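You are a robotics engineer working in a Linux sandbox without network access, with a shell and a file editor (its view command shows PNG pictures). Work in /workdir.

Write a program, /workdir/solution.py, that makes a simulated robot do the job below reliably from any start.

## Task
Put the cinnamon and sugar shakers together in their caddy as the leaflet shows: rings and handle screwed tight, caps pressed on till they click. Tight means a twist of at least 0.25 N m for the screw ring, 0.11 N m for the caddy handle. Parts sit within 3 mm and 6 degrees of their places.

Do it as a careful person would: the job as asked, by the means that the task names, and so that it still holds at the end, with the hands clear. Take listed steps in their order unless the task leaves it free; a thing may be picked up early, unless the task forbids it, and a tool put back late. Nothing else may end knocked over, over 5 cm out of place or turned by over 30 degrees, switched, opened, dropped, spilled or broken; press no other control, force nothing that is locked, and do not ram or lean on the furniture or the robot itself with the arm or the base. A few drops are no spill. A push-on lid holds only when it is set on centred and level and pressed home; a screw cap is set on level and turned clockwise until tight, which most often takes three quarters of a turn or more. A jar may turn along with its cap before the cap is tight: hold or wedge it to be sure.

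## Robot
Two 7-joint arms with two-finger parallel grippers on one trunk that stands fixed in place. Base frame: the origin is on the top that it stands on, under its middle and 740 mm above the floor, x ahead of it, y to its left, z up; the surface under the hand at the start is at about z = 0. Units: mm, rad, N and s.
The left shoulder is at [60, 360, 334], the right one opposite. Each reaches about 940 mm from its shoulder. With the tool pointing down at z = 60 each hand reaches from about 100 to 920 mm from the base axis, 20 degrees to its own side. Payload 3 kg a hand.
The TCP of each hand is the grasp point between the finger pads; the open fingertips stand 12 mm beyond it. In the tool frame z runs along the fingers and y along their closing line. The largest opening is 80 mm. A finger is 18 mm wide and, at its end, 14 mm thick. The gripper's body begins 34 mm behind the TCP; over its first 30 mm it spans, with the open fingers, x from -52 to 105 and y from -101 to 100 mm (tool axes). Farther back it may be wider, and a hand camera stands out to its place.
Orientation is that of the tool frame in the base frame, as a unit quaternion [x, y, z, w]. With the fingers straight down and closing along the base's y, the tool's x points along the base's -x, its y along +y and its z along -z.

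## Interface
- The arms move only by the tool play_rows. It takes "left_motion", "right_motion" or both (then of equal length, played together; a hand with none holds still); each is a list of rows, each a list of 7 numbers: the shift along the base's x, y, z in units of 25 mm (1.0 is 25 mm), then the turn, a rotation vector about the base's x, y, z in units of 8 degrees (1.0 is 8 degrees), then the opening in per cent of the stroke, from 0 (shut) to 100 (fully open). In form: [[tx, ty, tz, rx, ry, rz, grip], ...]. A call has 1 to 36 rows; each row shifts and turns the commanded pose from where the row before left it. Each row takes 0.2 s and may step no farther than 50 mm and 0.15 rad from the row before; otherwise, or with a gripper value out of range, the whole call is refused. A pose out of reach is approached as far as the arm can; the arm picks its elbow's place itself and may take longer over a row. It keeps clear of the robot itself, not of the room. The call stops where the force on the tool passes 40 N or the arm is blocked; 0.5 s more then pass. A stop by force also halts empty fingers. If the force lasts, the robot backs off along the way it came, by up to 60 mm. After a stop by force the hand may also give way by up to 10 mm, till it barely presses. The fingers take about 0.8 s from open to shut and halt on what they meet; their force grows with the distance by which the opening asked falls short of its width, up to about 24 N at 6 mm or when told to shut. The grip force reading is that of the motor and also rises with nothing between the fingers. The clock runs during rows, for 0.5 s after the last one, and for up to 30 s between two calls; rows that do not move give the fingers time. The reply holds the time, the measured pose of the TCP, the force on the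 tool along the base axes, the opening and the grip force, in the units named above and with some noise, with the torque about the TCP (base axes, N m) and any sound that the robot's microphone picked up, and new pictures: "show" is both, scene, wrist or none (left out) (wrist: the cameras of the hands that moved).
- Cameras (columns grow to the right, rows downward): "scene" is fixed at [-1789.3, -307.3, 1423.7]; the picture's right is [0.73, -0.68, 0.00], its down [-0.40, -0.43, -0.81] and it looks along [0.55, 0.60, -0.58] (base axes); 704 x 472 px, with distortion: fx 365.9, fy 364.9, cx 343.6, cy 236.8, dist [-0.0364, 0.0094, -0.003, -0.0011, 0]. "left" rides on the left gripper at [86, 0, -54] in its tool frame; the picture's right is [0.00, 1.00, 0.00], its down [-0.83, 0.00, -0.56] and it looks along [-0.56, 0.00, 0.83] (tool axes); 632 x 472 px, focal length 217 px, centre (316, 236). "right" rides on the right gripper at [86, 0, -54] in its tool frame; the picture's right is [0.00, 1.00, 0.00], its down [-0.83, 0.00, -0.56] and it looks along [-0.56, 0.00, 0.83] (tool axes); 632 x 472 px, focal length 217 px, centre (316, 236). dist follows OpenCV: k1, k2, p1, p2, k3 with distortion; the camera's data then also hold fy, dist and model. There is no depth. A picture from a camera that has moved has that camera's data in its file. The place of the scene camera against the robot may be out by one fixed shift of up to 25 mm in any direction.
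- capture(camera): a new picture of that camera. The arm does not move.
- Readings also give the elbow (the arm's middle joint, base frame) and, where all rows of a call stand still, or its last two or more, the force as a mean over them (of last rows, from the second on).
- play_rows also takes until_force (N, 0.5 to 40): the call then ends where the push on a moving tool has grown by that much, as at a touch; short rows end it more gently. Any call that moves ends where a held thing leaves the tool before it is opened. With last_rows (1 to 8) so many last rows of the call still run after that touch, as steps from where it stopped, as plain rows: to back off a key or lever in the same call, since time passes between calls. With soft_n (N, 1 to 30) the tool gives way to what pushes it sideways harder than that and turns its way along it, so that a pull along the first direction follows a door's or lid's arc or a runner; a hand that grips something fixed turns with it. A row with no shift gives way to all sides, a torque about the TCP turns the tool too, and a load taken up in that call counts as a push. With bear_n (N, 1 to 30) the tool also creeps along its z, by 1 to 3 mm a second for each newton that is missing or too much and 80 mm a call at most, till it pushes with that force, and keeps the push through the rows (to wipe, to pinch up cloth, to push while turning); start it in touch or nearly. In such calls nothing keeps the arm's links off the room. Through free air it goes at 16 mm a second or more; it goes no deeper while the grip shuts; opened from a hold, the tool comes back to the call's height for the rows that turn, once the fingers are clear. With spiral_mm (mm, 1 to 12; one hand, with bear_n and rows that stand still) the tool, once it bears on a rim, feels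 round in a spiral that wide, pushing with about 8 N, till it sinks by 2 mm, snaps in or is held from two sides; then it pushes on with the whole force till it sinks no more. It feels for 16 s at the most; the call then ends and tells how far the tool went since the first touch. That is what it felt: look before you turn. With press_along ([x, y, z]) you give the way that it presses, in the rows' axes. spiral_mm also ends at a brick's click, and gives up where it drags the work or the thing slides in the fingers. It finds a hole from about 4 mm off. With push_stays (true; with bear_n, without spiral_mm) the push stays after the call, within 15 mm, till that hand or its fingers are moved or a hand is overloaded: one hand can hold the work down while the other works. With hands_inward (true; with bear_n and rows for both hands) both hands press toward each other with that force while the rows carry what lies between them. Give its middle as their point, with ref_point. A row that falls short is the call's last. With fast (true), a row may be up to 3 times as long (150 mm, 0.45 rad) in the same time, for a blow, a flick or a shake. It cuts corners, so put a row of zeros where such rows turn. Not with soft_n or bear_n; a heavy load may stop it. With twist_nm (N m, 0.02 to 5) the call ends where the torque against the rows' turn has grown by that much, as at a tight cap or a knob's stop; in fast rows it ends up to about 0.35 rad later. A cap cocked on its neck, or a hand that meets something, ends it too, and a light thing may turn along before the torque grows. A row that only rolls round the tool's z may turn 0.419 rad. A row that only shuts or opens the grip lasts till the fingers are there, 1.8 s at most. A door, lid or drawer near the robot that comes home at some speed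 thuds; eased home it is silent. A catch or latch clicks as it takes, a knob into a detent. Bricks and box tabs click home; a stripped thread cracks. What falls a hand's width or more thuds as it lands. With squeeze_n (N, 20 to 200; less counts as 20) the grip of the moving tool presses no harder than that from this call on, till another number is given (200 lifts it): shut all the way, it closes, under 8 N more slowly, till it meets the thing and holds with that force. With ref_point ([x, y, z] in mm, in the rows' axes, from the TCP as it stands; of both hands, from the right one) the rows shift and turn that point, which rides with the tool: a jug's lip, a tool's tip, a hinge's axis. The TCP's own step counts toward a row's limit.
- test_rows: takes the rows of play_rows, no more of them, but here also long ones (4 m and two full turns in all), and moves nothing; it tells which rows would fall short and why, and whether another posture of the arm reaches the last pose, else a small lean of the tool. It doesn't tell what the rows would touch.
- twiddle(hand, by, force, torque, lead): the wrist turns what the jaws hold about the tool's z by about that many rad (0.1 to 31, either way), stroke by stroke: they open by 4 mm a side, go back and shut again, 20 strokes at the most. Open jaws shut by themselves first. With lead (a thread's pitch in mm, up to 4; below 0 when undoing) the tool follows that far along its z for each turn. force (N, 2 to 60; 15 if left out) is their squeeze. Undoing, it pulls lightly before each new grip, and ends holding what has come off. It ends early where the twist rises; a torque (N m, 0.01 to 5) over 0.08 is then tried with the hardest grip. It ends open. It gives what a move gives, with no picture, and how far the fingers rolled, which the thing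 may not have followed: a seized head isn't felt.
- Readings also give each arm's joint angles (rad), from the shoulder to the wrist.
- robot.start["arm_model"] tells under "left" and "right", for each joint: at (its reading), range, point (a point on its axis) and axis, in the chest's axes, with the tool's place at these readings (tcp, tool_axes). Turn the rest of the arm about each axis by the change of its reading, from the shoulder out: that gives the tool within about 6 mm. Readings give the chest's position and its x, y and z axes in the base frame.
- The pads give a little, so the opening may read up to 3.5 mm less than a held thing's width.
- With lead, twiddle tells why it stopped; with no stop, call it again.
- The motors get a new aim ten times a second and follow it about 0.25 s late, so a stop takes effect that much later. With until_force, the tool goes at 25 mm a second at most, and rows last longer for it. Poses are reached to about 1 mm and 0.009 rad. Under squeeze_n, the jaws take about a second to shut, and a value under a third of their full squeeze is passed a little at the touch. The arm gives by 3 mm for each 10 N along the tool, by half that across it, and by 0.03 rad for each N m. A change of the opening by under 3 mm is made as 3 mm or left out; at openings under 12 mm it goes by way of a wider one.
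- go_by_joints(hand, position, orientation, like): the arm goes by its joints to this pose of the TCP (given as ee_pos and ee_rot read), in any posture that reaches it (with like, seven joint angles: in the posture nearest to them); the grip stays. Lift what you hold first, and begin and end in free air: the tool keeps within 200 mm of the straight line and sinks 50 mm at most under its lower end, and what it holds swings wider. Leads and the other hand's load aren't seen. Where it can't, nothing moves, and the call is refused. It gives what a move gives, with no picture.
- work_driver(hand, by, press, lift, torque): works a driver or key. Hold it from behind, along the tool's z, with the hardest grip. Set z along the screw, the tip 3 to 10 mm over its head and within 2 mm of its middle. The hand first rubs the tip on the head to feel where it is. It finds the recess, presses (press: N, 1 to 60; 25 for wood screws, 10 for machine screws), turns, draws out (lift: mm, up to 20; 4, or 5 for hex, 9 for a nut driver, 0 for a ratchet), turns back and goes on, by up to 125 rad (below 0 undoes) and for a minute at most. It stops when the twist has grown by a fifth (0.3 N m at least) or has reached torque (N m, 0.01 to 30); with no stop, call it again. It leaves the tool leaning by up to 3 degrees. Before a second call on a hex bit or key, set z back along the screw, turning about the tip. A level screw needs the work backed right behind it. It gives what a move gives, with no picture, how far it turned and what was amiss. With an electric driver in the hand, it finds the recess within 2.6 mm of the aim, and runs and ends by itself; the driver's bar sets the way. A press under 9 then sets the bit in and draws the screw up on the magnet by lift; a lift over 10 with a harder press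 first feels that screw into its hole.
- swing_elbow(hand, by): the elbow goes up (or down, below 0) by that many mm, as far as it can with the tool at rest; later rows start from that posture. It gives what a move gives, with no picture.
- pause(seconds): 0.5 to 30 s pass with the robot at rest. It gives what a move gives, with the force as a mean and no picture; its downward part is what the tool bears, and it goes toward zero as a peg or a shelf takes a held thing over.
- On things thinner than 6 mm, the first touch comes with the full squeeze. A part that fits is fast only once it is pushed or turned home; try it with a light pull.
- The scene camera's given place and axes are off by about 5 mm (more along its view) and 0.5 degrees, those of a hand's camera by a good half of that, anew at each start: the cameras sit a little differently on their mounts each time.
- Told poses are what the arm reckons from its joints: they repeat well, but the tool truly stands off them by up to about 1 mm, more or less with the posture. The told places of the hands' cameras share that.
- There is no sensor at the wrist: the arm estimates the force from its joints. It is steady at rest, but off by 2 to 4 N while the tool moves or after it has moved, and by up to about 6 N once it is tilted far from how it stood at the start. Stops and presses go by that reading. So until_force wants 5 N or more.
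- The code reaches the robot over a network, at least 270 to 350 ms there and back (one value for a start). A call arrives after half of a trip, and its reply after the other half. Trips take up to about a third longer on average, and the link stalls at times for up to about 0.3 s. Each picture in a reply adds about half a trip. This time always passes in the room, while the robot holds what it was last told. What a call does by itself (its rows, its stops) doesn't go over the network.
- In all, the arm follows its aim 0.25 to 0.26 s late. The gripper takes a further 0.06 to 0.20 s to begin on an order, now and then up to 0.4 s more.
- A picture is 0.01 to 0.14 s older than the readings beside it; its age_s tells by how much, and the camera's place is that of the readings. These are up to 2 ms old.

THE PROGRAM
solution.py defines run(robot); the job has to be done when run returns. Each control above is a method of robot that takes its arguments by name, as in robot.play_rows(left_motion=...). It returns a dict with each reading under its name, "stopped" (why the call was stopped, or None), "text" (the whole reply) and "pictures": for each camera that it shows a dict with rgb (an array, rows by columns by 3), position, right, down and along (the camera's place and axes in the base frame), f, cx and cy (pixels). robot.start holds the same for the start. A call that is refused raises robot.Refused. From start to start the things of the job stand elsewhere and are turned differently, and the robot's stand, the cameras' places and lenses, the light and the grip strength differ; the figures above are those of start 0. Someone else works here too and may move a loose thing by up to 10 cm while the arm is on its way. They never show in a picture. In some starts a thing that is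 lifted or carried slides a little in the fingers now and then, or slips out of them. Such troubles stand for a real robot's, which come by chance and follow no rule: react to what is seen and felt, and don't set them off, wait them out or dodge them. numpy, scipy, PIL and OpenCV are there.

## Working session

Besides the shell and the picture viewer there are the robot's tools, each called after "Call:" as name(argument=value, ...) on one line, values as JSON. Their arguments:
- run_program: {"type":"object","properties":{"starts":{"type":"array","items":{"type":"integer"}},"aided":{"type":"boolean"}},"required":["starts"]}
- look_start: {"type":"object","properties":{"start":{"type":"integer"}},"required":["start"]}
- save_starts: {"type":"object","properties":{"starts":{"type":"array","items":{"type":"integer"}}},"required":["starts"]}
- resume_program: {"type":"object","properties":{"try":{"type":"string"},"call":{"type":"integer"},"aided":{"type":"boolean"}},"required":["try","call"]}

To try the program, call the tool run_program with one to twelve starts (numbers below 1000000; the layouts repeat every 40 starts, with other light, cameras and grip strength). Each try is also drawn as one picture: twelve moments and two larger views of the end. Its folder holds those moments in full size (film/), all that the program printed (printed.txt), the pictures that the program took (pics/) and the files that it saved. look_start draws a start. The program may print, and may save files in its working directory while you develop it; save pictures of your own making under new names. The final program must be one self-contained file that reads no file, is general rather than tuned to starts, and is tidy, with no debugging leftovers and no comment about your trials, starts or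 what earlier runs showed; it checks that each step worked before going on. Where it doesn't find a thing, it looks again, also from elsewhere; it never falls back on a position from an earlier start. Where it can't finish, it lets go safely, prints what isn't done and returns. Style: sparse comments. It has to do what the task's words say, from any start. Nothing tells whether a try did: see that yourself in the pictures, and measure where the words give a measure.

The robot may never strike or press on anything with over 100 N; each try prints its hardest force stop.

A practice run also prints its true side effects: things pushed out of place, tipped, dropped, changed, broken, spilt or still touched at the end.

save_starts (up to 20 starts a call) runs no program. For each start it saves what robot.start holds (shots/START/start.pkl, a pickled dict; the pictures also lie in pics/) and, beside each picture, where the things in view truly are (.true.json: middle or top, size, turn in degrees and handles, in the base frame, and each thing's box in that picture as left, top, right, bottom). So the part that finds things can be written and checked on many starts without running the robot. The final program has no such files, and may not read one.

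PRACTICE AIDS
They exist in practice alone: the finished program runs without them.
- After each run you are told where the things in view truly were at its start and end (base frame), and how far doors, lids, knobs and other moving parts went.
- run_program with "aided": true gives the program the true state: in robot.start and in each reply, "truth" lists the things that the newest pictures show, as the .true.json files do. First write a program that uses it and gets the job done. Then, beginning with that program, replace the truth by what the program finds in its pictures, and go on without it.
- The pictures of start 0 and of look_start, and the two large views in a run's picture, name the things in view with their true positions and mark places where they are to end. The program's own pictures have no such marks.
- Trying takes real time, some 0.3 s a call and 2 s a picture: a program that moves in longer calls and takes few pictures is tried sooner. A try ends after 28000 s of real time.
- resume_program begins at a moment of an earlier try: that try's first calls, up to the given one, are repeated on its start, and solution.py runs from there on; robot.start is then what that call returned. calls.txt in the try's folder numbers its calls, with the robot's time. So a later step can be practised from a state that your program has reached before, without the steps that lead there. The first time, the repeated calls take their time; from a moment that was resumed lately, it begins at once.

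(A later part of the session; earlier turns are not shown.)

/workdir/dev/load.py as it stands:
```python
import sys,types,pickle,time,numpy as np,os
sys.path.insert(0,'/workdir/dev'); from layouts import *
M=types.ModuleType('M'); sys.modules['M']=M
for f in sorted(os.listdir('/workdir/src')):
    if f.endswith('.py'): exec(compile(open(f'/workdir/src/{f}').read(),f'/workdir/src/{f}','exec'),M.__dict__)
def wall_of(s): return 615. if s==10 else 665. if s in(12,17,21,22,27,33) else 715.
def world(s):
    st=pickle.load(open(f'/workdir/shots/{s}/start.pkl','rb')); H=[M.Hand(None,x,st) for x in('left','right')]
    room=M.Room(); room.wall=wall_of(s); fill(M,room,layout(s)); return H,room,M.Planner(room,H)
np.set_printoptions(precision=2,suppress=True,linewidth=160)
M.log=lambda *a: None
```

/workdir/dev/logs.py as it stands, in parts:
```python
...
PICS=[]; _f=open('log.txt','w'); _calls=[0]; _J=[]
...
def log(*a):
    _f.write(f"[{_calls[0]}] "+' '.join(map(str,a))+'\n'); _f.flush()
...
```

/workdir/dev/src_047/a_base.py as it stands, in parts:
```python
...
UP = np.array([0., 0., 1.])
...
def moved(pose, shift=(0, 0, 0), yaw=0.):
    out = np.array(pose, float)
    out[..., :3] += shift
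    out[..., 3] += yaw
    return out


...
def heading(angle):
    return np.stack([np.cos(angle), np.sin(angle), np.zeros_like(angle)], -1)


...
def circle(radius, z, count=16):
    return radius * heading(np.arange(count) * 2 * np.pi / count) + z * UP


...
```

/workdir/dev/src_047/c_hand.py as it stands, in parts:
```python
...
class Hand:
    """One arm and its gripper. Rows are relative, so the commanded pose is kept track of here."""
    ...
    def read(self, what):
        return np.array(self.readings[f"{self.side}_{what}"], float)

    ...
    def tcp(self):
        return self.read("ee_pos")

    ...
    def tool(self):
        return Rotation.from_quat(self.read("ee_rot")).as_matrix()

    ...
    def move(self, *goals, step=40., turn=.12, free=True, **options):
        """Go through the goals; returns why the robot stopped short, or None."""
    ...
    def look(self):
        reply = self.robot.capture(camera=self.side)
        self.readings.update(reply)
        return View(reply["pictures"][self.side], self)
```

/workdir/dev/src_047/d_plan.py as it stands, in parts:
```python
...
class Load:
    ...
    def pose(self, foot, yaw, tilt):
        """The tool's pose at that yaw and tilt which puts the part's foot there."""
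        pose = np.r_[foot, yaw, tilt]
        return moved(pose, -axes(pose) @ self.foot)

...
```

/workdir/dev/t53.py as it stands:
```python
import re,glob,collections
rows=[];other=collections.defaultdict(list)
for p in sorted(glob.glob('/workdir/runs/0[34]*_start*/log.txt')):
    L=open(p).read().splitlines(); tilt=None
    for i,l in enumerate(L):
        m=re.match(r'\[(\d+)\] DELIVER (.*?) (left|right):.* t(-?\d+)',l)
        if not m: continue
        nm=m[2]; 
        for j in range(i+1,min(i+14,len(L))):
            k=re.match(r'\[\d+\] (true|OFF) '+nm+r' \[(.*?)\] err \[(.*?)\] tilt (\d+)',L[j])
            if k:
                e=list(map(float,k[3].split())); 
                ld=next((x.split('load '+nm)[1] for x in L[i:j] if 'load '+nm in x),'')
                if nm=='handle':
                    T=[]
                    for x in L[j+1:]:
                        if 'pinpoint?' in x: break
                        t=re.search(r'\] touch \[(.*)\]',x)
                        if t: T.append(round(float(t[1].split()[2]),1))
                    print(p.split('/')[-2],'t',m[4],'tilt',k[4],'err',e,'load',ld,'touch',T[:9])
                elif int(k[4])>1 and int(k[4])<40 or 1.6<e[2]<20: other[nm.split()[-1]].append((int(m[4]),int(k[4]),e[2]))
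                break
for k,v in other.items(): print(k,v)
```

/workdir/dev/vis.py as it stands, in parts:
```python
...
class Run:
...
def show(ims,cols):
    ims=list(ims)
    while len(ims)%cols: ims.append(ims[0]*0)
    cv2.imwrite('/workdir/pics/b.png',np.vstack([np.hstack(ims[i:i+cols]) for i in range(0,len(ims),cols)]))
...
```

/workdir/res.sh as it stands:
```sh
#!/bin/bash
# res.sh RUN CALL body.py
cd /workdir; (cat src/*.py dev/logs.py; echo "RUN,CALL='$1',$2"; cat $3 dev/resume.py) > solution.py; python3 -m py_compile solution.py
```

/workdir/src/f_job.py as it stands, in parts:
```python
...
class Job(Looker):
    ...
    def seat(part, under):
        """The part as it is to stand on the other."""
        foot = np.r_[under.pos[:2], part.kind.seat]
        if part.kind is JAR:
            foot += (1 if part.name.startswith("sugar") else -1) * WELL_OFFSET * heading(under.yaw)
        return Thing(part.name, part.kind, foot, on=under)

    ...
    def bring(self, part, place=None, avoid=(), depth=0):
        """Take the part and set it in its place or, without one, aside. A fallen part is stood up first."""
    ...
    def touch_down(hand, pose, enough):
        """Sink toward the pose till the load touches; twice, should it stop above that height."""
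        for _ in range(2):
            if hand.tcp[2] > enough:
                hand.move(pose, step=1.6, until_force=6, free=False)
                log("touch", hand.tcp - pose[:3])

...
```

Call:
run_program(starts=[200,201,202,203,204,205,207,208,209,211,213,218], aided=true)

```text
start 200: the program ran to its end; ended at 978 s after 435 calls; force stops 0; side effects: none; picture: runs/050_start200/film.png
truly, at the start (base frame, mm): shaker caddy middle [160.0, -85.0, 19.0], turned 173.0 degrees; cinnamon shaker middle [208.0, 17.0, 41.0], turned 31.0 degrees; gold sieve middle [390.0, 230.0, 12.0], turned -134.0 degrees; sugar shaker middle [239.0, 212.0, 41.0], turned 22.0 degrees; silver sieve middle [239.0, -251.0, 12.0], turned 9.0 degrees; screw ring middle [385.0, -143.0, 7.0], turned 73.0 degrees; brown cap middle [303.0, -9.0, 8.0], turned -49.0 degrees; screw ring middle [304.0, 104.0, 7.0], turned 163.0 degrees; white cap middle [297.0, -95.0, 8.0], turned 135.0 degrees; caddy handle middle [269.0, 357.0, 77.0], turned 76.0 degrees; leaflet middle [574.0, -21.0, 133.0], turned -95.0 degrees; candied cherry middle [373.0, -496.0, 14.0], turned 20.0 degrees; candied cherry middle [317.0, -499.0, 14.0], turned -1.0 degrees
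truly, at the end (base frame, mm): shaker caddy middle [401.0, 96.0, 19.0], turned 96.0 degrees; cinnamon shaker middle [405.0, 52.0, 49.0], turned -171.0 degrees; sugar shaker middle [397.0, 139.0, 49.0], turned 111.0 degrees; screw ring middle [397.0, 139.0, 86.0], turned 91.0 degrees; brown cap middle [405.0, 52.0, 103.0], turned -37.0 degrees; screw ring middle [405.0, 52.0, 86.0], turned 174.0 degrees; white cap middle [397.0, 140.0, 103.0], turned 160.0 degrees; caddy handle middle [401.0, 96.0, 98.0], turned 25.0 degrees; leaflet middle [623.0, -780.0, 133.0], turned -90.0 degrees
The shakers stand assembled in their caddy.

start 201: the program ran to its end; ended at 1104 s after 505 calls; force stops 0; side effects: none; picture: runs/050_start201/film.png
truly, at the start (base frame, mm): shaker caddy middle [301.0, 145.0, 19.0], turned 58.0 degrees; cinnamon shaker middle [209.0, -211.0, 41.0], turned -100.0 degrees; gold sieve middle [388.0, 297.0, 12.0], turned 92.0 degrees; sugar shaker middle [468.0, 292.0, 41.0], turned 44.0 degrees; silver sieve middle [138.0, -108.0, 12.0], turned 134.0 degrees; screw ring middle [269.0, -19.0, 7.0], turned -41.0 degrees; screw ring middle [168.0, 195.0, 7.0], turned -46.0 degrees; white cap middle [377.0, 374.0, 8.0], turned -12.0 degrees; caddy handle middle [246.0, 306.0, 77.0], turned 59.0 degrees; leaflet middle [510.0, 24.0, 133.0], turned -85.0 degrees; handle holder middle [246.0, 306.0, 15.0], turned -121.0 degrees
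truly, at the end (base frame, mm): shaker caddy middle [300.0, -102.0, 19.0], turned 45.0 degrees; cinnamon shaker middle [269.0, -133.0, 49.0], turned 108.0 degrees; sugar shaker middle [331.0, -71.0, 49.0], turned -179.0 degrees; screw ring middle [331.0, -71.0, 86.0], turned -50.0 degrees; brown cap middle [269.0, -133.0, 103.0], turned -172.0 degrees; screw ring middle [269.0, -133.0, 86.0], turned 73.0 degrees; white cap middle [331.0, -71.0, 103.0], turned -66.0 degrees; caddy handle middle [300.0, -102.0, 98.0], turned 138.0 degrees; leaflet middle [623.0, -680.0, 133.0], turned -90.0 degrees
The shakers stand assembled in their caddy.

start 202: the program ran to its end; ended at 985 s after 445 calls; force stops 0; side effects: none; picture: runs/050_start202/film.png
truly, at the start (base frame, mm): shaker caddy middle [316.0, -65.0, 19.0], turned 6.0 degrees; gold sieve middle [297.0, 221.0, 12.0], turned -50.0 degrees; silver sieve middle [389.0, -192.0, 12.0], turned -12.0 degrees; screw ring middle [124.0, -131.0, 7.0], turned 85.0 degrees; brown cap middle [265.0, -196.0, 8.0], turned -63.0 degrees; screw ring middle [279.0, 38.0, 7.0], turned 89.0 degrees; white cap middle [354.0, 88.0, 8.0], turned 18.0 degrees; caddy handle middle [429.0, 230.0, 77.0], turned 87.0 degrees; handle holder middle [429.0, 230.0, 15.0], turned -93.0 degrees; leaflet middle [576.0, -55.0, 133.0], turned -97.0 degrees
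truly, at the end (base frame, mm): shaker caddy middle [359.0, -63.0, 19.0], turned 76.0 degrees; cinnamon shaker middle [350.0, -106.0, 49.0], turned -113.0 degrees; sugar shaker middle [369.0, -20.0, 49.0], turned -36.0 degrees; silver sieve middle [369.0, -21.0, 95.0], turned 174.0 degrees; screw ring middle [350.0, -106.0, 86.0], turned 53.0 degrees; brown cap middle [350.0, -105.0, 103.0], turned -55.0 degrees; screw ring middle [369.0, -20.0, 86.0], turned 40.0 degrees; white cap middle [369.0, -21.0, 103.0], turned 6.0 degrees; caddy handle middle [359.0, -63.0, 98.0], turned 70.0 degrees; leaflet middle [623.0, -880.0, 133.0], turned -90.0 degrees; candied orange middle [374.0, -663.0, 12.0], turned -15.0 degrees; candied pumpkin strip middle [319.0, -662.0, 11.0], turned 9.0 degrees; candied cherry middle [373.0, -596.0, 14.0], turned 20.0 degrees
The shakers stand assembled in their caddy.

start 203: the program ran to its end; ended at 1095 s after 495 calls; force stops 0; side effects: none; picture: runs/050_start203/film.png
truly, at the start (base frame, mm): shaker caddy middle [323.0, -133.0, 19.0], turned -96.0 degrees; cinnamon shaker middle [241.0, -382.0, 41.0], turned 21.0 degrees; gold sieve middle [314.0, 44.0, 12.0], turned -63.0 degrees; sugar shaker middle [506.0, 128.0, 41.0], turned -11.0 degrees; silver sieve middle [334.0, -378.0, 12.0], turned -164.0 degrees; screw ring middle [216.0, -227.0, 7.0], turned -114.0 degrees; brown cap middle [230.0, -112.0, 8.0], turned 114.0 degrees; screw ring middle [141.0, 18.0, 7.0], turned -88.0 degrees; white cap middle [131.0, 237.0, 8.0], turned -106.0 degrees; caddy handle middle [323.0, 128.0, 77.0], turned 96.0 degrees; leaflet middle [592.0, -202.0, 133.0], turned -83.0 degrees; candied cherry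 middle [373.0, -595.0, 14.0], turned 20.0 degrees; candied cherry middle [317.0, -598.0, 14.0], turned -1.0 degrees; candied orange middle [374.0, -663.0, 12.0], turned -15.0 degrees; fruit dish middle [317.0, -630.0, 6.0], turned -90.0 degrees; handle holder middle [323.0, 128.0, 15.0], turned -84.0 degrees
truly, at the end (base frame, mm): shaker caddy middle [339.0, -136.0, 19.0], turned -148.0 degrees; cinnamon shaker middle [376.0, -112.0, 49.0], turned 122.0 degrees; sugar shaker middle [300.0, -160.0, 49.0], turned 107.0 degrees; screw ring middle [300.0, -160.0, 86.0], turned -31.0 degrees; brown cap middle [375.0, -113.0, 103.0], turned 118.0 degrees; screw ring middle [376.0, -112.0, 86.0], turned -160.0 degrees; white cap middle [300.0, -160.0, 103.0], turned -106.0 degrees; caddy handle middle [339.0, -136.0, 98.0], turned 64.0 degrees; leaflet middle [623.0, -880.0, 133.0], turned -90.0 degrees; candied orange middle [374.0, -663.0, 12.0], turned -15.0 degrees; candied pumpkin strip middle [319.0, -662.0, 11.0], turned 9.0 degrees; candied cherry middle [373.0, -595.0, 14.0], turned 20.0 degrees
Trying again with the first ring: the jaws missed the first ring and stand 0 mm apart
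The shakers stand assembled in their caddy.

start 204: the program ran to its end; ended at 1017 s after 453 calls; force stops 0; side effects: none; picture: runs/050_start204/film.png
truly, at the start (base frame, mm): shaker caddy middle [340.0, 49.0, 19.0], turned -6.0 degrees; cinnamon shaker middle [188.0, -172.0, 41.0], turned -20.0 degrees; gold sieve middle [370.0, -118.0, 12.0], turned -164.0 degrees; silver sieve middle [204.0, 96.0, 12.0], turned -48.0 degrees; screw ring middle [400.0, -224.0, 7.0], turned -164.0 degrees; brown cap middle [272.0, -207.0, 8.0], turned 159.0 degrees; screw ring middle [368.0, 389.0, 7.0], turned 180.0 degrees; white cap middle [148.0, 6.0, 8.0], turned -113.0 degrees; caddy handle middle [272.0, 174.0, 77.0], turned 90.0 degrees; leaflet middle [608.0, -87.0, 133.0], turned -88.0 degrees; candied cherry middle [373.0, -495.0, 14.0], turned 20.0 degrees; handle holder middle [272.0, 174.0, 15.0], turned -90.0 degrees; candied orange middle [374.0, -563.0, 12.0], turned -15.0 degrees; fruit dish middle [317.0, -530.0, 6.0], turned -90.0 degrees
truly, at the end (base frame, mm): shaker caddy middle [399.0, -6.0, 19.0], turned -57.0 degrees; cinnamon shaker middle [374.0, 31.0, 49.0], turned 151.0 degrees; sugar shaker middle [423.0, -44.0, 49.0], turned -98.0 degrees; screw ring middle [374.0, 31.0, 86.0], turned -149.0 degrees; brown cap middle [374.0, 31.0, 103.0], turned -174.0 degrees; screw ring middle [423.0, -44.0, 86.0], turned 119.0 degrees; white cap middle [422.0, -44.0, 103.0], turned -82.0 degrees; caddy handle middle [399.0, -6.0, 98.0], turned 69.0 degrees; leaflet middle [623.0, -780.0, 133.0], turned -90.0 degrees
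Trying again with the caddy: the jaws missed the caddy and stand 0 mm apart
The shakers stand assembled in their caddy.

start 205: the program ran to its end; ended at 1096 s after 458 calls; force stops 0; side effects: none; picture: runs/050_start205/film.png
truly, at the start (base frame, mm): shaker caddy middle [290.0, 52.0, 19.0], turned -83.0 degrees; cinnamon shaker middle [300.0, -209.0, 41.0], turned 123.0 degrees; gold sieve middle [229.0, 274.0, 12.0], turned -83.0 degrees; sugar shaker middle [427.0, 210.0, 41.0], turned 152.0 degrees; screw ring middle [407.0, -267.0, 7.0], turned -76.0 degrees; brown cap middle [388.0, 79.0, 8.0], turned 27.0 degrees; screw ring middle [208.0, -119.0, 7.0], turned 63.0 degrees; white cap middle [200.0, 1.0, 8.0], turned -170.0 degrees; caddy handle middle [321.0, 200.0, 77.0], turned 87.0 degrees; leaflet middle [581.0, 30.0, 133.0], turned -92.0 degrees; handle holder middle [321.0, 200.0, 15.0], turned -93.0 degrees
truly, at the end (base frame, mm): shaker caddy middle [361.0, -59.0, 19.0], turned -98.0 degrees; cinnamon shaker middle [366.0, -15.0, 49.0], turned -35.0 degrees; sugar shaker middle [355.0, -104.0, 49.0], turned -92.0 degrees; screw ring middle [366.0, -15.0, 86.0], turned -65.0 degrees; brown cap middle [366.0, -16.0, 103.0], turned 25.0 degrees; screw ring middle [355.0, -104.0, 86.0], turned 37.0 degrees; white cap middle [356.0, -103.0, 103.0], turned -157.0 degrees; caddy handle middle [361.0, -59.0, 98.0], turned 72.0 degrees; leaflet middle [623.0, -780.0, 133.0], turned -90.0 degrees
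The shakers stand assembled in their caddy.

start 207: the program ran to its end; ended at 1042 s after 520 calls; force stops 0; side effects: none; picture: runs/050_start207/film.png
truly, at the start (base frame, mm): shaker caddy middle [359.0, 146.0, 19.0], turned 174.0 degrees; gold sieve middle [225.0, -19.0, 12.0], turned 161.0 degrees; sugar shaker middle [455.0, 245.0, 41.0], turned -15.0 degrees; silver sieve middle [417.0, -66.0, 12.0], turned -75.0 degrees; screw ring middle [99.0, -85.0, 7.0], turned -1.0 degrees; brown cap middle [150.0, -185.0, 8.0], turned -99.0 degrees; screw ring middle [316.0, -107.0, 7.0], turned -107.0 degrees; white cap middle [210.0, 243.0, 8.0], turned -22.0 degrees; caddy handle middle [414.0, 329.0, 77.0], turned 60.0 degrees; leaflet middle [575.0, -21.0, 133.0], turned -92.0 degrees; handle holder middle [414.0, 329.0, 15.0], turned -120.0 degrees
truly, at the end (base frame, mm): shaker caddy middle [342.0, 60.0, 19.0], turned -139.0 degrees; cinnamon shaker middle [374.0, 89.0, 49.0], turned -7.0 degrees; sugar shaker middle [308.0, 31.0, 49.0], turned 166.0 degrees; silver sieve middle [308.0, 31.0, 95.0], turned 122.0 degrees; screw ring middle [374.0, 89.0, 86.0], turned 7.0 degrees; brown cap middle [374.0, 89.0, 103.0], turned -138.0 degrees; screw ring middle [308.0, 31.0, 86.0], turned -103.0 degrees; white cap middle [308.0, 31.0, 103.0], turned -145.0 degrees; caddy handle middle [383.0, 36.0, 29.0], turned 64.0 degrees; leaflet middle [623.0, -730.0, 133.0], turned -90.0 degrees
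Trying again with the caddy: it slipped out of the fingers
Not finished: the handle could not be brought to its place

start 208: the program ran to its end; ended at 964 s after 441 calls; force stops 0; side effects: none; picture: runs/050_start208/film.png
truly, at the start (base frame, mm): shaker caddy middle [225.0, -120.0, 19.0], turned 173.0 degrees; cinnamon shaker middle [412.0, -135.0, 41.0], turned 136.0 degrees; gold sieve middle [302.0, 163.0, 12.0], turned 42.0 degrees; sugar shaker middle [259.0, 19.0, 41.0], turned 107.0 degrees; silver sieve middle [395.0, -277.0, 12.0], turned -111.0 degrees; screw ring middle [425.0, 14.0, 7.0], turned 107.0 degrees; screw ring middle [184.0, 134.0, 7.0], turned -99.0 degrees; white cap middle [384.0, 120.0, 8.0], turned 135.0 degrees; caddy handle middle [167.0, 228.0, 77.0], turned 76.0 degrees; leaflet middle [597.0, 62.0, 133.0], turned -87.0 degrees; candied cherry middle [373.0, -495.0, 14.0], turned 20.0 degrees; candied orange middle [374.0, -563.0, 12.0], turned -15.0 degrees; candied cherry middle [317.0, -498.0, 14.0], turned -1.0 degrees; fruit dish middle [317.0, -530.0, 6.0], turned -90.0 degrees; candied pumpkin strip middle [319.0, -562.0, 11.0], turned 9.0 degrees; candied orange middle [261.0, -497.0, 12.0], turned 18.0 degrees
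truly, at the end (base frame, mm): shaker caddy middle [319.0, -100.0, 19.0], turned -132.0 degrees; cinnamon shaker middle [349.0, -66.0, 49.0], turned -59.0 degrees; sugar shaker middle [291.0, -133.0, 49.0], turned -92.0 degrees; screw ring middle [291.0, -133.0, 86.0], turned 19.0 degrees; brown cap middle [348.0, -66.0, 103.0], turned -21.0 degrees; screw ring middle [349.0, -66.0, 86.0], turned -149.0 degrees; white cap middle [291.0, -133.0, 103.0], turned 97.0 degrees; caddy handle middle [319.0, -100.0, 98.0], turned 144.0 degrees; leaflet middle [623.0, -780.0, 133.0], turned -90.0 degrees
The shakers stand assembled in their caddy.

start 209: the program ran to its end; ended at 976 s after 481 calls; force stops 0; side effects: none; picture: runs/050_start209/film.png
truly, at the start (base frame, mm): shaker caddy middle [213.0, -22.0, 19.0], turned 16.0 degrees; gold sieve middle [59.0, 210.0, 12.0], turned 153.0 degrees; sugar shaker middle [374.0, 170.0, 41.0], turned -81.0 degrees; silver sieve middle [224.0, -219.0, 12.0], turned 157.0 degrees; screw ring middle [328.0, -167.0, 7.0], turned -62.0 degrees; brown cap middle [355.0, -68.0, 8.0], turned -160.0 degrees; screw ring middle [401.0, 369.0, 7.0], turned 63.0 degrees; caddy handle middle [379.0, 255.0, 77.0], turned 92.0 degrees; leaflet middle [578.0, 101.0, 133.0], turned -91.0 degrees; handle holder middle [379.0, 255.0, 15.0], turned -88.0 degrees
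truly, at the end (base frame, mm): shaker caddy middle [298.0, -3.0, 19.0], turned 39.0 degrees; cinnamon shaker middle [265.0, -31.0, 49.0], turned 36.0 degrees; sugar shaker middle [333.0, 23.0, 49.0], turned 94.0 degrees; silver sieve middle [333.0, 23.0, 95.0], turned 106.0 degrees; screw ring middle [265.0, -31.0, 86.0], turned -65.0 degrees; brown cap middle [265.0, -31.0, 103.0], turned -152.0 degrees; screw ring middle [333.0, 23.0, 86.0], turned 6.0 degrees; white cap middle [333.0, 23.0, 103.0], turned -92.0 degrees; caddy handle middle [291.0, -12.0, 98.0], turned 89.0 degrees; leaflet middle [623.0, -780.0, 133.0], turned -90.0 degrees
Not finished: the handle could not be brought to its place

start 211: the program ran to its end; ended at 1062 s after 461 calls; force stops 0; side effects: none; picture: runs/050_start211/film.png
truly, at the start (base frame, mm): shaker caddy middle [365.0, 191.0, 19.0], turned -24.0 degrees; cinnamon shaker middle [374.0, -31.0, 41.0], turned -76.0 degrees; gold sieve middle [349.0, 471.0, 12.0], turned -118.0 degrees; sugar shaker middle [323.0, 728.0, 41.0], turned 139.0 degrees; silver sieve middle [80.0, 100.0, 12.0], turned -170.0 degrees; screw ring middle [152.0, 235.0, 7.0], turned -163.0 degrees; brown cap middle [410.0, 322.0, 8.0], turned 71.0 degrees; screw ring middle [203.0, 384.0, 7.0], turned 103.0 degrees; white cap middle [300.0, 300.0, 8.0], turned 177.0 degrees; leaflet middle [591.0, 339.0, 133.0], turned -88.0 degrees; handle holder middle [165.0, 594.0, 15.0], turned -94.0 degrees
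truly, at the end (base frame, mm): shaker caddy middle [380.0, 121.0, 19.0], turned -81.0 degrees; cinnamon shaker middle [374.0, 164.0, 49.0], turned 114.0 degrees; sugar shaker middle [387.0, 78.0, 49.0], turned -139.0 degrees; screw ring middle [374.0, 164.0, 86.0], turned -115.0 degrees; brown cap middle [374.0, 165.0, 103.0], turned 65.0 degrees; screw ring middle [387.0, 78.0, 86.0], turned 45.0 degrees; white cap middle [386.0, 78.0, 103.0], turned 143.0 degrees; caddy handle middle [380.0, 121.0, 98.0], turned -40.0 degrees; candied orange middle [319.0, -764.0, 12.0], turned 21.0 degrees; paper crown middle [302.0, -875.0, 20.0], turned -90.0 degrees; fruit dish middle [317.0, -730.0, 6.0], turned -90.0 degrees
The shakers stand assembled in their caddy.

start 213: the program ran to its end; ended at 955 s after 435 calls; force stops 0; side effects: none; picture: runs/050_start213/film.png
truly, at the start (base frame, mm): shaker caddy middle [207.0, 68.0, 19.0], turned 105.0 degrees; cinnamon shaker middle [320.0, -171.0, 41.0], turned -81.0 degrees; gold sieve middle [270.0, -68.0, 12.0], turned -106.0 degrees; sugar shaker middle [484.0, 199.0, 41.0], turned 62.0 degrees; silver sieve middle [277.0, -279.0, 12.0], turned 74.0 degrees; screw ring middle [178.0, -92.0, 7.0], turned -155.0 degrees; brown cap middle [405.0, -236.0, 8.0], turned -112.0 degrees; screw ring middle [418.0, 101.0, 7.0], turned -53.0 degrees; white cap middle [403.0, 209.0, 8.0], turned 160.0 degrees; caddy handle middle [322.0, 150.0, 77.0], turned 124.0 degrees; leaflet middle [590.0, -102.0, 133.0], turned -96.0 degrees; handle holder middle [322.0, 150.0, 15.0], turned -56.0 degrees; candied cherry middle [373.0, -545.0, 14.0], turned 20.0 degrees
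truly, at the end (base frame, mm): shaker caddy middle [379.0, -80.0, 19.0], turned 99.0 degrees; cinnamon shaker middle [386.0, -125.0, 49.0], turned 91.0 degrees; sugar shaker middle [373.0, -38.0, 49.0], turned -170.0 degrees; silver sieve middle [374.0, -37.0, 95.0], turned -93.0 degrees; screw ring middle [386.0, -125.0, 86.0], turned -126.0 degrees; brown cap middle [386.0, -124.0, 103.0], turned -130.0 degrees; screw ring middle [373.0, -38.0, 86.0], turned -94.0 degrees; white cap middle [374.0, -37.0, 103.0], turned 128.0 degrees; caddy handle middle [379.0, -80.0, 98.0], turned 84.0 degrees; leaflet middle [623.0, -830.0, 133.0], turned -90.0 degrees; candied orange middle [374.0, -613.0, 12.0], turned -15.0 degrees
The shakers stand assembled in their caddy.

start 218: the program ran to its end; ended at 1126 s after 509 calls; force stops 0; side effects: none; picture: runs/050_start218/film.png
truly, at the start (base frame, mm): shaker caddy middle [306.0, 86.0, 19.0], turned -118.0 degrees; cinnamon shaker middle [310.0, -140.0, 41.0], turned -86.0 degrees; gold sieve middle [237.0, -56.0, 12.0], turned -32.0 degrees; silver sieve middle [100.0, -166.0, 12.0], turned -93.0 degrees; brown cap middle [324.0, -260.0, 8.0], turned -27.0 degrees; screw ring middle [148.0, 199.0, 7.0], turned 115.0 degrees; caddy handle middle [344.0, 298.0, 77.0], turned 127.0 degrees; leaflet middle [539.0, 163.0, 133.0], turned -96.0 degrees; handle holder middle [344.0, 298.0, 15.0], turned -53.0 degrees; candied cherry middle [373.0, -395.0, 14.0], turned 20.0 degrees; candied orange middle [374.0, -463.0, 12.0], turned -15.0 degrees; fruit dish middle [317.0, -430.0, 6.0], turned -90.0 degrees
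truly, at the end (base frame, mm): shaker caddy middle [416.0, -158.0, 19.0], turned -92.0 degrees; cinnamon shaker middle [417.0, -114.0, 49.0], turned 93.0 degrees; sugar shaker middle [415.0, -203.0, 49.0], turned -50.0 degrees; screw ring middle [415.0, -203.0, 86.0], turned -106.0 degrees; brown cap middle [417.0, -114.0, 103.0], turned -71.0 degrees; screw ring middle [417.0, -114.0, 86.0], turned 153.0 degrees; white cap middle [415.0, -203.0, 103.0], turned 163.0 degrees; caddy handle middle [416.0, -158.0, 98.0], turned 73.0 degrees; leaflet middle [623.0, -680.0, 133.0], turned -90.0 degrees
Trying again with the caddy: the jaws missed the caddy and stand 12 mm apart
Trying again with the second ring: it slipped out of the fingers
The shakers stand assembled in their caddy.
```

```bash
cd /workdir && for r in 207 209; do echo "== $r"; awk '/BRING handle/{f=1} f' runs/050_start$r/log.txt | grep -v "seek\|pinpoint?\|play_rows.*changed by as much" | sed -e 's/  */ /g' | cut -c1-150 | awk '/touch/{printf "%s ", $0; next} {print}' | sed 's/touch //g'; done; python dev/t53.py 2>/dev/null | head -0; sed -i 's#runs/0\[34\]\*#runs/0[5-9]*#' dev/t53.py; python dev/t53.py
```

```text
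== 207
[427] BRING handle handle
[427] TAKE_STANCE right:[414. 329. 117.] y48 t0 
[432] GRASP handle right:[414. 329. 117.] y48 t0
[433] pinpoint handle 0.78 [414.55 329.18 5. ]
[433] true handle [414. 329. 5.] err [0.6 0.2 0. ] tilt 0 dyaw 0
[436] DELIVER handle right:[342. 61. 142.] y41 t0 handle 
[439] load handle 0.54 [0. 0.03]
[439] pinpoint caddy 0.58 [341.15 58.8 0. ]
[439] OFF sugar shaker [309. 32. 8.] err [-1.1 -3.6 0. ] tilt 0 dyaw 0
[439] OFF silver sieve [309. 32. 84.] err [-1.1 -3.6 -0. ] tilt 0 dyaw 0
[439] OFF second ring [309. 32. 79.] err [-1.1 -3.6 -0.5] tilt 0 dyaw 0
[439] OFF white cap [309. 32. 95.] err [-1.1 -3.6 1. ] tilt 0 dyaw 0
[439] true handle [370. 88. 144.] err [ 0.5 0.7 -0.7] tilt 0 dyaw 0
[441] SLIP_OVER_STUD handle 
[443] [ 0.17 -0.08 8.03] [444] [0.27 0.22 7.93] [446] [-0.33 -0.38 7.93] [447] [-0.23 -0.08 7.93] [449] [-0.43 -0.18 7.1 ] [450] [ 0.07 -0.58 7.1 ] [452] [-0.16 0.8 7. ] [453] [-0.16 -0.2 6.8 ] [455] [0.5 0.54 6.9 ] [456] [0.4 0.24 6.9 ] [458] [-0.02 0.54 6.9 ] [459] [-0.12 0.34 6.9 ] [461] [-0.09 0.17 7. ] [462] [-0.19 -0.03 7. ] [464] [ 0.05 -0.2 7.1 ] [465] [-0.05 0.3 7.1 ] [467] [-0.17 0.07 7. ] [468] [-0.07 0.17 7. ] [470] [-0.09 -0.83 6.8 ] [471] [ 0.31 -0.63 6.7 ] [473] [-0.48 0.07 6.8 ] [474] [-0.38 0.27 6.8 ] [476] [0.58 0. 6.7 ] [477] [0.38 0. 6.7 ] [479] [ 0.06 -0.26 6.5 ] [480] [-0.24 -0.26 6.5 ] [482] [ 0.13 -0.25 6.5 ] [483] [ 0.23 -0.05 6.5 ] [485] [0.21 0.49 6.7 ] [486] [-0.09 -0.01 6.9 ] [488] [-0.61 -0.14 6.6 ] [489] [0.19 0.26 6.7 ] [491] [ 0.04 -0.02 6.7 ] [492] [ 0.04 -0.02 6.7 ] [494] [-0.25 0.01 6.6 ] [495] [ 0.25 -0.19 6.6 ] [497] [-0.41 0.43 6.8 ] [498] [-0.41 0.43 6.8 ] [500] [-0.48 -0.14 6.6 ] [501] [-0.78 0.16 6.5 ] [503] [ 0.62 -0.72 6.6 ] [504] [ 0.82 -0.52 6.6 ] [506] [-0.32 0.35 6.7 ] [507] [-0.02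 0.55 6.7 ] [509] [-0.45 -0.21 -0.4 ] [512] pinpoint handle 0.41 [335.01 55.33 30. ]
[512] FOLLOW caddy 
[512] pinpoint caddy 0.63 [342.04 60.67 0. ]
[512] pinpoint handle 0.4 [334.91 55.24 30. ]
[512] OFF handle [383. 36. -4.] err [-41. 24.7 34. ] tilt 103 dyaw 0
[512] OVERLOOK [342.04 60.67 101.5 ]
[512] TAKE_STANCE right:[342. 61. 205.] y41 t0 
[517] pinpoint handle 0.42 [334.43 54. 30. ]
[517] CLEAR_FOR handle handle 
[517] PRINT Not finished: the handle could not be brought to its place
[517] RECOVER
[520] cpu 94.75554865999999 MB 273
== 209
[380] BRING handle handle
[380] TAKE_STANCE right:[378. 254. 117.] y48 t0 
[385] GRASP handle right:[378. 254. 117.] y48 t0
[386] pinpoint handle 0.76 [378.57 254.14 5. ]
[386] true handle [379. 255. 5.] err [-0.4 -0.9 0. ] tilt 0 dyaw 0
[389] DELIVER handle right:[299. -5. 142.] y41 t0 handle 
[392] load handle 0.58 [0.01 0.57]
[392] pinpoint caddy 0.61 [296.56 -4.47 0. ]
[392] OFF cinnamon shaker [265. -31. 8.] err [-4.1 -0.9 0. ] tilt 0 dyaw 0
[392] OFF gold sieve [265. -31. 84.] err [-4.1 -0.9 0. ] tilt 0 dyaw 0
[392] OFF first ring [265. -31. 79.] err [-4.1 -0.9 -0.5] tilt 0 dyaw 0
[392] OFF brown cap [265. -31. 95.] err [-4.1 -0.9 1. ] tilt 0 dyaw 0
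[392] true handle [330. 21. 144.] err [-1. -1.2 0.6] tilt 0 dyaw 0
[394] SLIP_OVER_STUD handle 
[396] [0.01 0.56 8.87] [397] [0.41 0.16 8.87] [399] [-0.09 0.26 8.87] [400] [-0.09 0.36 8.87] [402] [-0.29 0.16 6.9 ] [403] [-0.09 0.16 6.9 ] [405] [ 0.28 -1.16 7. ] [406] [-0.12 -0.76 7. ] [408] [0.14 0.78 6.8 ] [409] [-0.06 0.38 6.8 ] [411] [ 0.32 -0.02 7. ] [412] [0.32 0.08 7. ] [414] [-0.05 -0.4 6.8 ] [415] [-0.25 0. 6.8 ] [417] [-0.1 -0.26 6.8 ] [418] [ 0.2 -0.66 6.8 ] [420] [0.27 0.62 7. ] [421] [0.17 0.82 7. ] [423] [-0.45 -0.49 6.6 ] [424] [-0.45 -0.19 6.6 ] [426] [0.47 0.4 7.1 ] [427] [ 0.07 -0.1 6.9 ] [429] [-0.07 0.14 7.1 ] [430] [0.03 0.34 7.1 ] [432] [ 0.2 -0.42 6.6 ] [433] [ 0.2 -0.32 6.6 ] [435] [0.37 0.28 6.9 ] [436] [ 0.17 -0.02 6.9 ] [438] [-0.25 -0.46 6.8 ] [439] [-0.15 -0.36 6.8 ] [441] [-0.17 0.7 6.8 ] [442] [-0.27 0.6 6.8 ] [444] [ 0.09 -0.08 7. ] [445] [0.19 0.12 7. ] [447] [-0.11 -0.06 6.8 ] [448] [-0.21 -0.06 6.8 ] [450] [-0.17 -0.23 6.8 ] [451] [0.03 0.07 6.8 ] [453] [ 0.16 -0.6 6.9 ] [454] [ 0.46 -0.3 6.9 ] [456] [-0.23 0.32 6.7 ] [457] [-0.73 -0.18 6.7 ] [459] [ 0.22 -0.21 6.7 ] [460] [ 0.42 -0.01 6.7 ] [462] [ 0.4 -0.18 6.8 ] [463] [0.1 0.12 6.8 ] [465] [-0.27 -0.13 6.6 ] [466] [-0.17 0.07 6.6 ] [468] [0.79 0.14 6.6 ] [469] [-0.01 -0.06 6.7 ] [471] [-0.69 -0.03 6.6 ] [472] [-0.39 0.37 6.6 ] [474] [ 0.11 -0.15 5.8 ] [475] [ 0.21 -0.15 0.1 ] [478] pinpoint handle 0.49 [288.46 -13.83 30. ]
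[478] OFF handle [291. -12. 26.] err [-2.5 -1.8 4. ] tilt 0 dyaw 0
[478] CLEAR_FOR handle handle 
[478] PRINT Not finished: the handle could not be brought to its place
[478] RECOVER
[481] cpu 85.558980666 MB 275
050_start200 t 30 tilt 0 err [0.6, -0.0, 0.1] load  0.31 [-0.48  0.02] touch [8.2, 8.2, 8.3, 8.0, 0.0]
050_start201 t 45 tilt 0 err [0.4, 0.4, -0.8] load  0.28 [  1.04 -10.97] touch [7.6, 7.6, 7.9, 7.9, 7.0, 6.9, -0.1]
050_start202 t 0 tilt 0 err [0.6, -1.1, -0.3] load  0.4 [-0. -0.] touch [8.2, 8.2, 8.3, 8.4, -0.7]
050_start203 t 0 tilt 0 err [-1.0, -0.5, -0.9] load  0.55 [-0.01 -0.5 ] touch [7.7, 7.7, 7.6, 7.6, 0.5]
050_start204 t 0 tilt 0 err [-0.4, 1.0, -0.9] load  0.53 [ 0.01 -0.45] touch [8.2, 8.2, 8.2, 8.2, 6.5, 0.2]
050_start205 t 0 tilt 0 err [0.1, -0.8, 0.0] load  0.43 [-0.01 -0.06] touch [8.4, 8.4, 8.3, 8.3, 0.2]
050_start207 t 0 tilt 0 err [0.5, 0.7, -0.7] load  0.54 [0.   0.03] touch [8.0, 7.9, 7.9, 7.9, 7.1, 7.1, 7.0, 6.8, 6.9]
050_start208 t 45 tilt 0 err [1.7, 0.6, -0.8] load  0.0 [0. 0.] touch [8.0, 8.0, 7.6, 7.6, 0.3]
050_start209 t 0 tilt 0 err [-1.0, -1.2, 0.6] load  0.58 [0.01 0.57] touch [8.9, 8.9, 8.9, 8.9, 6.9, 6.9, 7.0, 7.0, 6.8]
050_start211 t 30 tilt 0 err [0.1, -0.7, -0.1] load  0.41 [-0.01 -0.51] touch [8.3, 8.3, 8.0, 8.1, 6.8, 6.8, 6.9, 6.9, 6.9]
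050_start213 t 0 tilt 0 err [-0.5, 0.2, 0.1] load  0.64 [ 0.01 -0.43] touch [8.1, 8.3, 7.8, 7.8, 6.6, 6.6, 6.5, 6.3, 6.7]
050_start218 t 15 tilt 0 err [-0.2, -0.2, 0.9] load  0.55 [0.01 0.53] touch [8.7, 8.8, 8.8, 8.8, -1.0]
ring [(30, 2, -0.8)]
```

```bash
cd /workdir && cat > dev/b9.py <<'EOF'
_mv=Hand.move
def _mv2(self,*g,**k):
    r=_mv(self,*g,**k)
    if self.load and k.get('free') is False:
        self.look(); log('seen','T' if k.get('until_force') else 'm',self.tcp,np.degrees(self.pose[3:]),self.read('wrist_force'),[(t['centre'],t['tilt']) for t in PICS[-1]['truth'] if t['name'] in('caddy handle','shaker caddy')])
        PICS[-1]['name']='tap'+('T' if k.get('until_force') else 'm')
        if len(PICS)>40: raise SystemExit
    return r
Hand.move=_mv2
def _body(self):
    things=self.things; caddy=things['caddy']
    self.bring(things["handle"], self.seat(things["handle"], caddy))
EOF
./res.sh 050_start209 380 dev/b9.py
```

```text
(no output)
```

Call:
resume_program(try="050_start209", call=380, aided=true)

```text
start 209: the program ran to its end; ended at 896 s after 91 calls; force stops 0; side effects: duo handle is still touched; picture: runs/051_start209/film.png
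truly, at the start (base frame, mm): shaker caddy middle [213.0, -22.0, 19.0], turned 16.0 degrees; gold sieve middle [59.0, 210.0, 12.0], turned 153.0 degrees; sugar shaker middle [374.0, 170.0, 41.0], turned -81.0 degrees; silver sieve middle [224.0, -219.0, 12.0], turned 157.0 degrees; screw ring middle [328.0, -167.0, 7.0], turned -62.0 degrees; brown cap middle [355.0, -68.0, 8.0], turned -160.0 degrees; screw ring middle [401.0, 369.0, 7.0], turned 63.0 degrees; caddy handle middle [379.0, 255.0, 77.0], turned 92.0 degrees; leaflet middle [578.0, 101.0, 133.0], turned -91.0 degrees; handle holder middle [379.0, 255.0, 15.0], turned -88.0 degrees
truly, at the end (base frame, mm): shaker caddy middle [298.0, -3.0, 19.0], turned 39.0 degrees; cinnamon shaker middle [265.0, -31.0, 49.0], turned 36.0 degrees; sugar shaker middle [333.0, 23.0, 49.0], turned 94.0 degrees; screw ring middle [265.0, -31.0, 86.0], turned -65.0 degrees; brown cap middle [265.0, -31.0, 103.0], turned -152.0 degrees; screw ring middle [333.0, 23.0, 86.0], turned 6.0 degrees; white cap middle [333.0, 23.0, 103.0], turned -92.0 degrees; caddy handle middle [297.0, -4.0, 110.0], turned 85.0 degrees; leaflet middle [578.0, 101.0, 133.0], turned -91.0 degrees; handle holder middle [379.0, 255.0, 15.0], turned -88.0 degrees
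```

```bash
cd /workdir && grep "seen\|pinpoint " runs/051_start209/log.txt | sed 's/  */ /g' | cut -c1-150; cd dev; cat > t56.py <<'EOF'
from vis import *
R=Run(sys.argv[1]); ims=[]
for i,p in enumerate(R.P):
    if p['name'].startswith(('tapm','inspect')):
        im=cv2.resize(np.ascontiguousarray(p['pic']['rgb'][165:265,281:351,::-1]),None,fx=3,fy=3,interpolation=cv2.INTER_CUBIC)
        cv2.putText(im,f"{p['call']}",(3,15),0,.55,(0,255,0),2); ims.append(im)
show(ims[:14],7)
EOF
python t56.py 051_start209
```

```text
[6] pinpoint handle 0.75 [378.77 254.23 5. ]
[12] pinpoint caddy 0.61 [296.72 -4.57 0. ]
[15] seen T [297.2 -4.5 155.2] [41.02 0. ] [ 0.4 -0.9 -1. ] [([298.0, -3.0, 19.0], 0), ([297.0, -4.0, 115.0], 0)]
[17] seen m [296.9 -4.9 154.9] [41.02 2.8 ] [ 0.7 -1. -1. ] [([298.0, -3.0, 19.0], 0), ([296.0, -6.0, 114.0], 3)]
[19] seen T [296.7 -5.1 150. ] [40.76 2.8 ] [-1. -0.2 0.2] [([298.0, -3.0, 19.0], 0), ([296.0, -6.0, 110.0], 3)]
[21] seen T [297.5 -4.8 150.3] [40.85 2.86] [ 0.1 -0.5 -1. ] [([298.0, -3.0, 19.0], 0), ([296.0, -6.0, 110.0], 3)]
[23] seen m [295.8 -4.6 156.1] [41.02 -2.8 ] [ 0. -0.5 -1.7] [([298.0, -3.0, 19.0], 0), ([298.0, -3.0, 116.0], 3)]
[25] seen T [295.7 -5. 150.1] [41.11 -2.94] [ 1.4 -0.6 -0.2] [([298.0, -3.0, 19.0], 0), ([298.0, -3.0, 110.0], 3)]
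[27] seen T [295.9 -4.7 150.1] [41.11 -2.94] [ 1.3 0. -0.6] [([298.0, -3.0, 19.0], 0), ([298.0, -3.0, 110.0], 3)]
[29] seen m [296.1 -4.4 152.4] [41.02 0. ] [-0.4 -1.7 -0.7] [([298.0, -3.0, 19.0], 0), ([296.0, -4.0, 112.0], 0)]
[31] seen T [296.3 -4.4 149.9] [41.11 0. ] [ 0.7 -1.5 0.9] [([298.0, -3.0, 19.0], 0), ([297.0, -4.0, 110.0], 0)]
[33] seen T [296.4 -4.2 149.9] [41.11 0. ] [-0.4 -0.5 0.4] [([298.0, -3.0, 19.0], 0), ([297.0, -4.0, 110.0], 0)]
[35] seen m [297.6 -4.8 153.4] [41.02 0. ] [ 0.2 -1.1 -0.5] [([298.0, -3.0, 19.0], 0), ([298.0, -5.0, 113.0], 0)]
[37] seen T [297.5 -4.1 149.9] [41.11 0. ] [0.5 0.4 0.2] [([298.0, -3.0, 19.0], 0), ([298.0, -4.0, 110.0], 0)]
[39] seen T [297.5 -4. 149.9] [40.86 0.04] [ 1.2 -0.6 -1.2] [([298.0, -3.0, 19.0], 0), ([298.0, -4.0, 110.0], 1)]
[41] seen m [296.2 -5.3 153.3] [41.02 0. ] [-0.1 -0.6 -1.4] [([298.0, -3.0, 19.0], 0), ([296.0, -5.0, 113.0], 1)]
[43] seen T [296.1 -5.1 150. ] [40.71 0.04] [-0.4 0.6 0.1] [([298.0, -3.0, 19.0], 0), ([296.0, -5.0, 110.0], 1)]
[45] seen T [296. -5.2 150. ] [40.86 0.04] [ 0.8 -0.9 -0.5] [([298.0, -3.0, 19.0], 0), ([296.0, -5.0, 110.0], 1)]
[47] seen m [296.4 -4.3 152.6] [41.02 0. ] [ 1.5 -0.7 0. ] [([298.0, -3.0, 19.0], 0), ([296.0, -4.0, 112.0], 1)]
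[49] seen T [296.4 -4.2 149.8] [41.22 0.35] [ 0. -0.1 0.1] [([298.0, -3.0, 19.0], 0), ([296.0, -4.0, 110.0], 1)]
[51] seen T [296.2 -3.7 149.7] [41.33 0.15] [ 0.9 -0.5 1.1] [([298.0, -3.0, 19.0], 0), ([296.0, -4.0, 110.0], 1)]
[53] seen m [295.5 -4.6 152.8] [41.02 0. ] [-0.6 -0.9 -1.4] [([298.0, -3.0, 19.0], 0), ([296.0, -5.0, 113.0], 0)]
[55] seen T [295.8 -4.2 149.7] [40.71 -0.4 ] [ 1.3 -1.2 -0.4] [([298.0, -3.0, 19.0], 0), ([296.0, -4.0, 110.0], 0)]
[57] seen T [295.9 -4. 149.7] [40.71 -0.4 ] [ 1.3 -1.5 -0.3] [([298.0, -3.0, 19.0], 0), ([296.0, -4.0, 110.0], 0)]
[59] seen m [297. -6.1 153.4] [41.02 0. ] [ 0. -0.6 -1. ] [([298.0, -3.0, 19.0], 0), ([297.0, -6.0, 113.0], 1)]
[61] seen T [297.3 -5.9 149.7] [41.22 0.04] [-0.4 0.5 1.2] [([298.0, -3.0, 19.0], 0), ([297.0, -6.0, 110.0], 1)]
[63] seen T [297.2 -6.2 149.7] [41.22 0.15] [-0.3 0. 1.2] [([298.0, -3.0, 19.0], 0), ([297.0, -6.0, 110.0], 1)]
[65] seen m [297.5 -5.3 152.4] [41.02 0. ] [-0.7 -0.3 -1.8] [([298.0, -3.0, 19.0], 0), ([297.0, -6.0, 113.0], 1)]
[67] seen T [297.5 -5. 149.9] [41.22 0.15] [ 0.9 -1.2 -0.1] [([298.0, -3.0, 19.0], 0), ([297.0, -5.0, 110.0], 1)]
[69] seen T [297.7 -4.7 149.9] [40.75 0.15] [ 0.2 -0.1 1.1] [([298.0, -3.0, 19.0], 0), ([297.0, -5.0, 110.0], 1)]
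[71] seen m [298.2 -3.9 152.8] [41.02 0. ] [ 0.7 -1.1 0.4] [([298.0, -3.0, 19.0], 0), ([298.0, -4.0, 113.0], 1)]
[73] seen T [298.5 -3.9 149.7] [41.11 -0.25] [-0.3 -0.8 0.8] [([298.0, -3.0, 19.0], 0), ([298.0, -4.0, 110.0], 1)]
[75] seen T [298.6 -3.7 149.7] [41.11 -0.25] [-0.6 -1.3 1. ] [([298.0, -3.0, 19.0], 0), ([298.0, -4.0, 110.0], 1)]
[77] seen m [294. -6.3 152.9] [41.02 0. ] [-0.2 -1.4 -1.5] [([298.0, -3.0, 19.0], 0), ([294.0, -7.0, 113.0], 2)]
[79] seen T [294.3 -5.9 149.9] [41.11 0.19] [-0.1 -1.6 0.6] [([298.0, -3.0, 19.0], 0), ([294.0, -7.0, 110.0], 2)]
[81] seen T [294.8 -5.9 149.9] [40.86 0.43] [-1.5 -1.7 -0.9] [([298.0, -3.0, 19.0], 0), ([294.0, -6.0, 110.0], 2)]
[83] seen m [295.8 -6.7 153.3] [41.02 0. ] [-0.2 -2. -1.2] [([298.0, -3.0, 19.0], 0), ([295.0, -7.0, 113.0], 1)]
[85] seen T [296. -6.2 149.7] [40.86 -0.16] [ 0.1 -1.3 0.6] [([298.0, -3.0, 19.0], 0), ([295.0, -6.0, 110.0], 1)]
[87] seen T [295.6 -6.5 149.7] [40.96 -0.21] [-0.9 0. 0.9] [([298.0, -3.0, 19.0], 0), ([295.0, -7.0, 110.0], 1)]
[89] seen m [297.8 -2.6 153. ] [41.02 0. ] [-0.8 -0.9 -0.5] [([298.0, -3.0, 19.0], 0), ([297.0, -4.0, 113.0], 2)]
[91] seen T [297.7 -3. 149.6] [41.33 0.08] [ 0.1 -0.5 0.7] [([298.0, -3.0, 19.0], 0), ([297.0, -4.0, 110.0], 2)]
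```

View /workdir/pics/b.png

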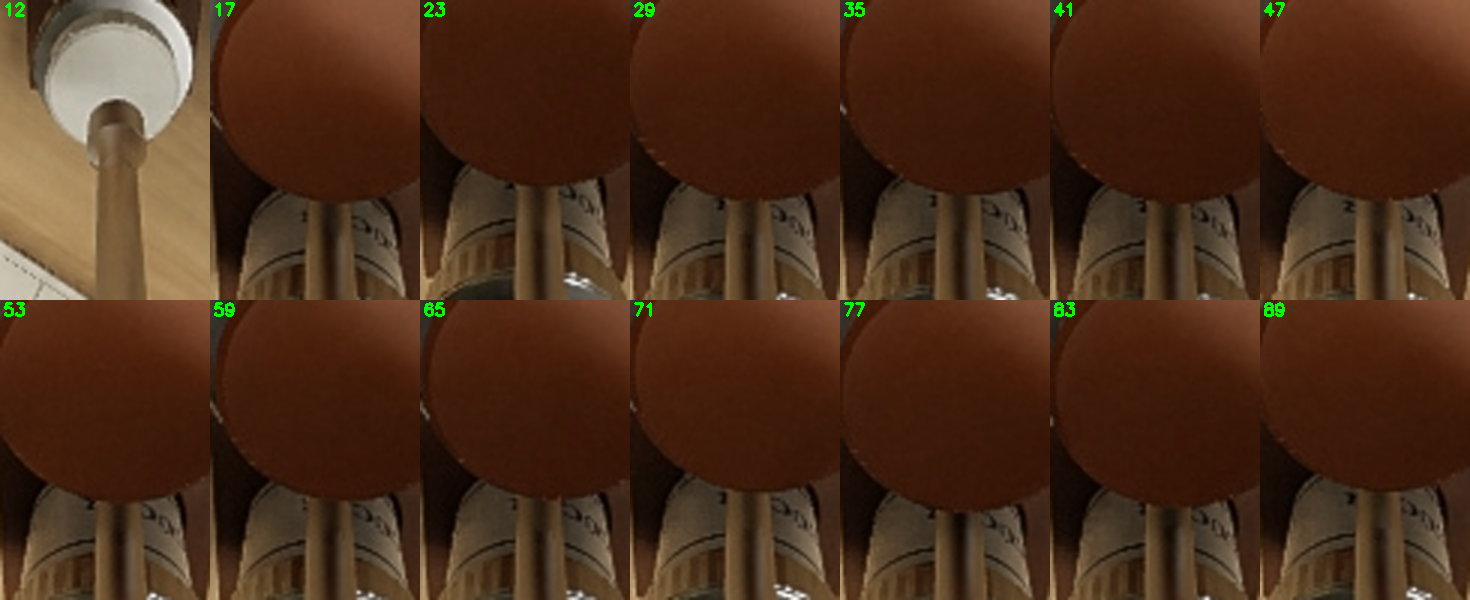

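```bash
cd /workdir && cat > dev/b10.py <<'EOF'
def _slip(self,hand,goal,pose):
    def st(n):
        hand.look(); log('seen',n,hand.tcp,hand.read('wrist_force'),hand.read('gripper_force'),[(t['centre'],t['tilt']) for t in PICS[-1]['truth'] if t['name'] in('caddy handle','shaker caddy')])
    u,v=heading(pose[3]),heading(pose[3]+np.pi/2)
    first=moved(pose,5*u); hand.move(moved(first,14*UP),free=False)
    self.touch_down(hand,first,pose[2]+1); top=hand.tcp[2]; st('first')
    def tap(shift):
        over=np.r_[pose[:2]+shift[:2],top+2.5,pose[3:]]
        hand.move(np.r_[hand.pose[:2],over[2:]],over,over,moved(over,-4.5*UP),step=3,free=False)
        foot=hand.tcp+hand.tool@hand.load.foot-goal.pos
        log('tap',np.array([shift@u,shift@v]),np.array([foot@u,foot@v]),round(hand.tcp[2]-top,1),hand.read('wrist_force'))
        return hand.tcp[2]>top-1
    for i,s in enumerate(np.vstack([circle(5,0,20)]*2)):
        tap(s+[1,1.3,0])
        if i%10==9: st(i)
    for s in np.vstack([0*UP,*(circle(1.1*l,0,6*l) for l in(1,2,3))]): tap(s)
    st('spiral')
    for w in (u,-u,v,-v):
        r=9
        for step in (2,1,.5,.5,.5): r+=step if tap(r*w) else -step
        log('edge',r)
    st('end')
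    raise SystemExit
Job.slip_over_stud=_slip
def _body(self):
    things=self.things; caddy=things['caddy']
    self.bring(things["handle"], self.seat(things["handle"], caddy))
EOF
./res.sh 050_start209 380 dev/b10.py
```

```text
(no output)
```

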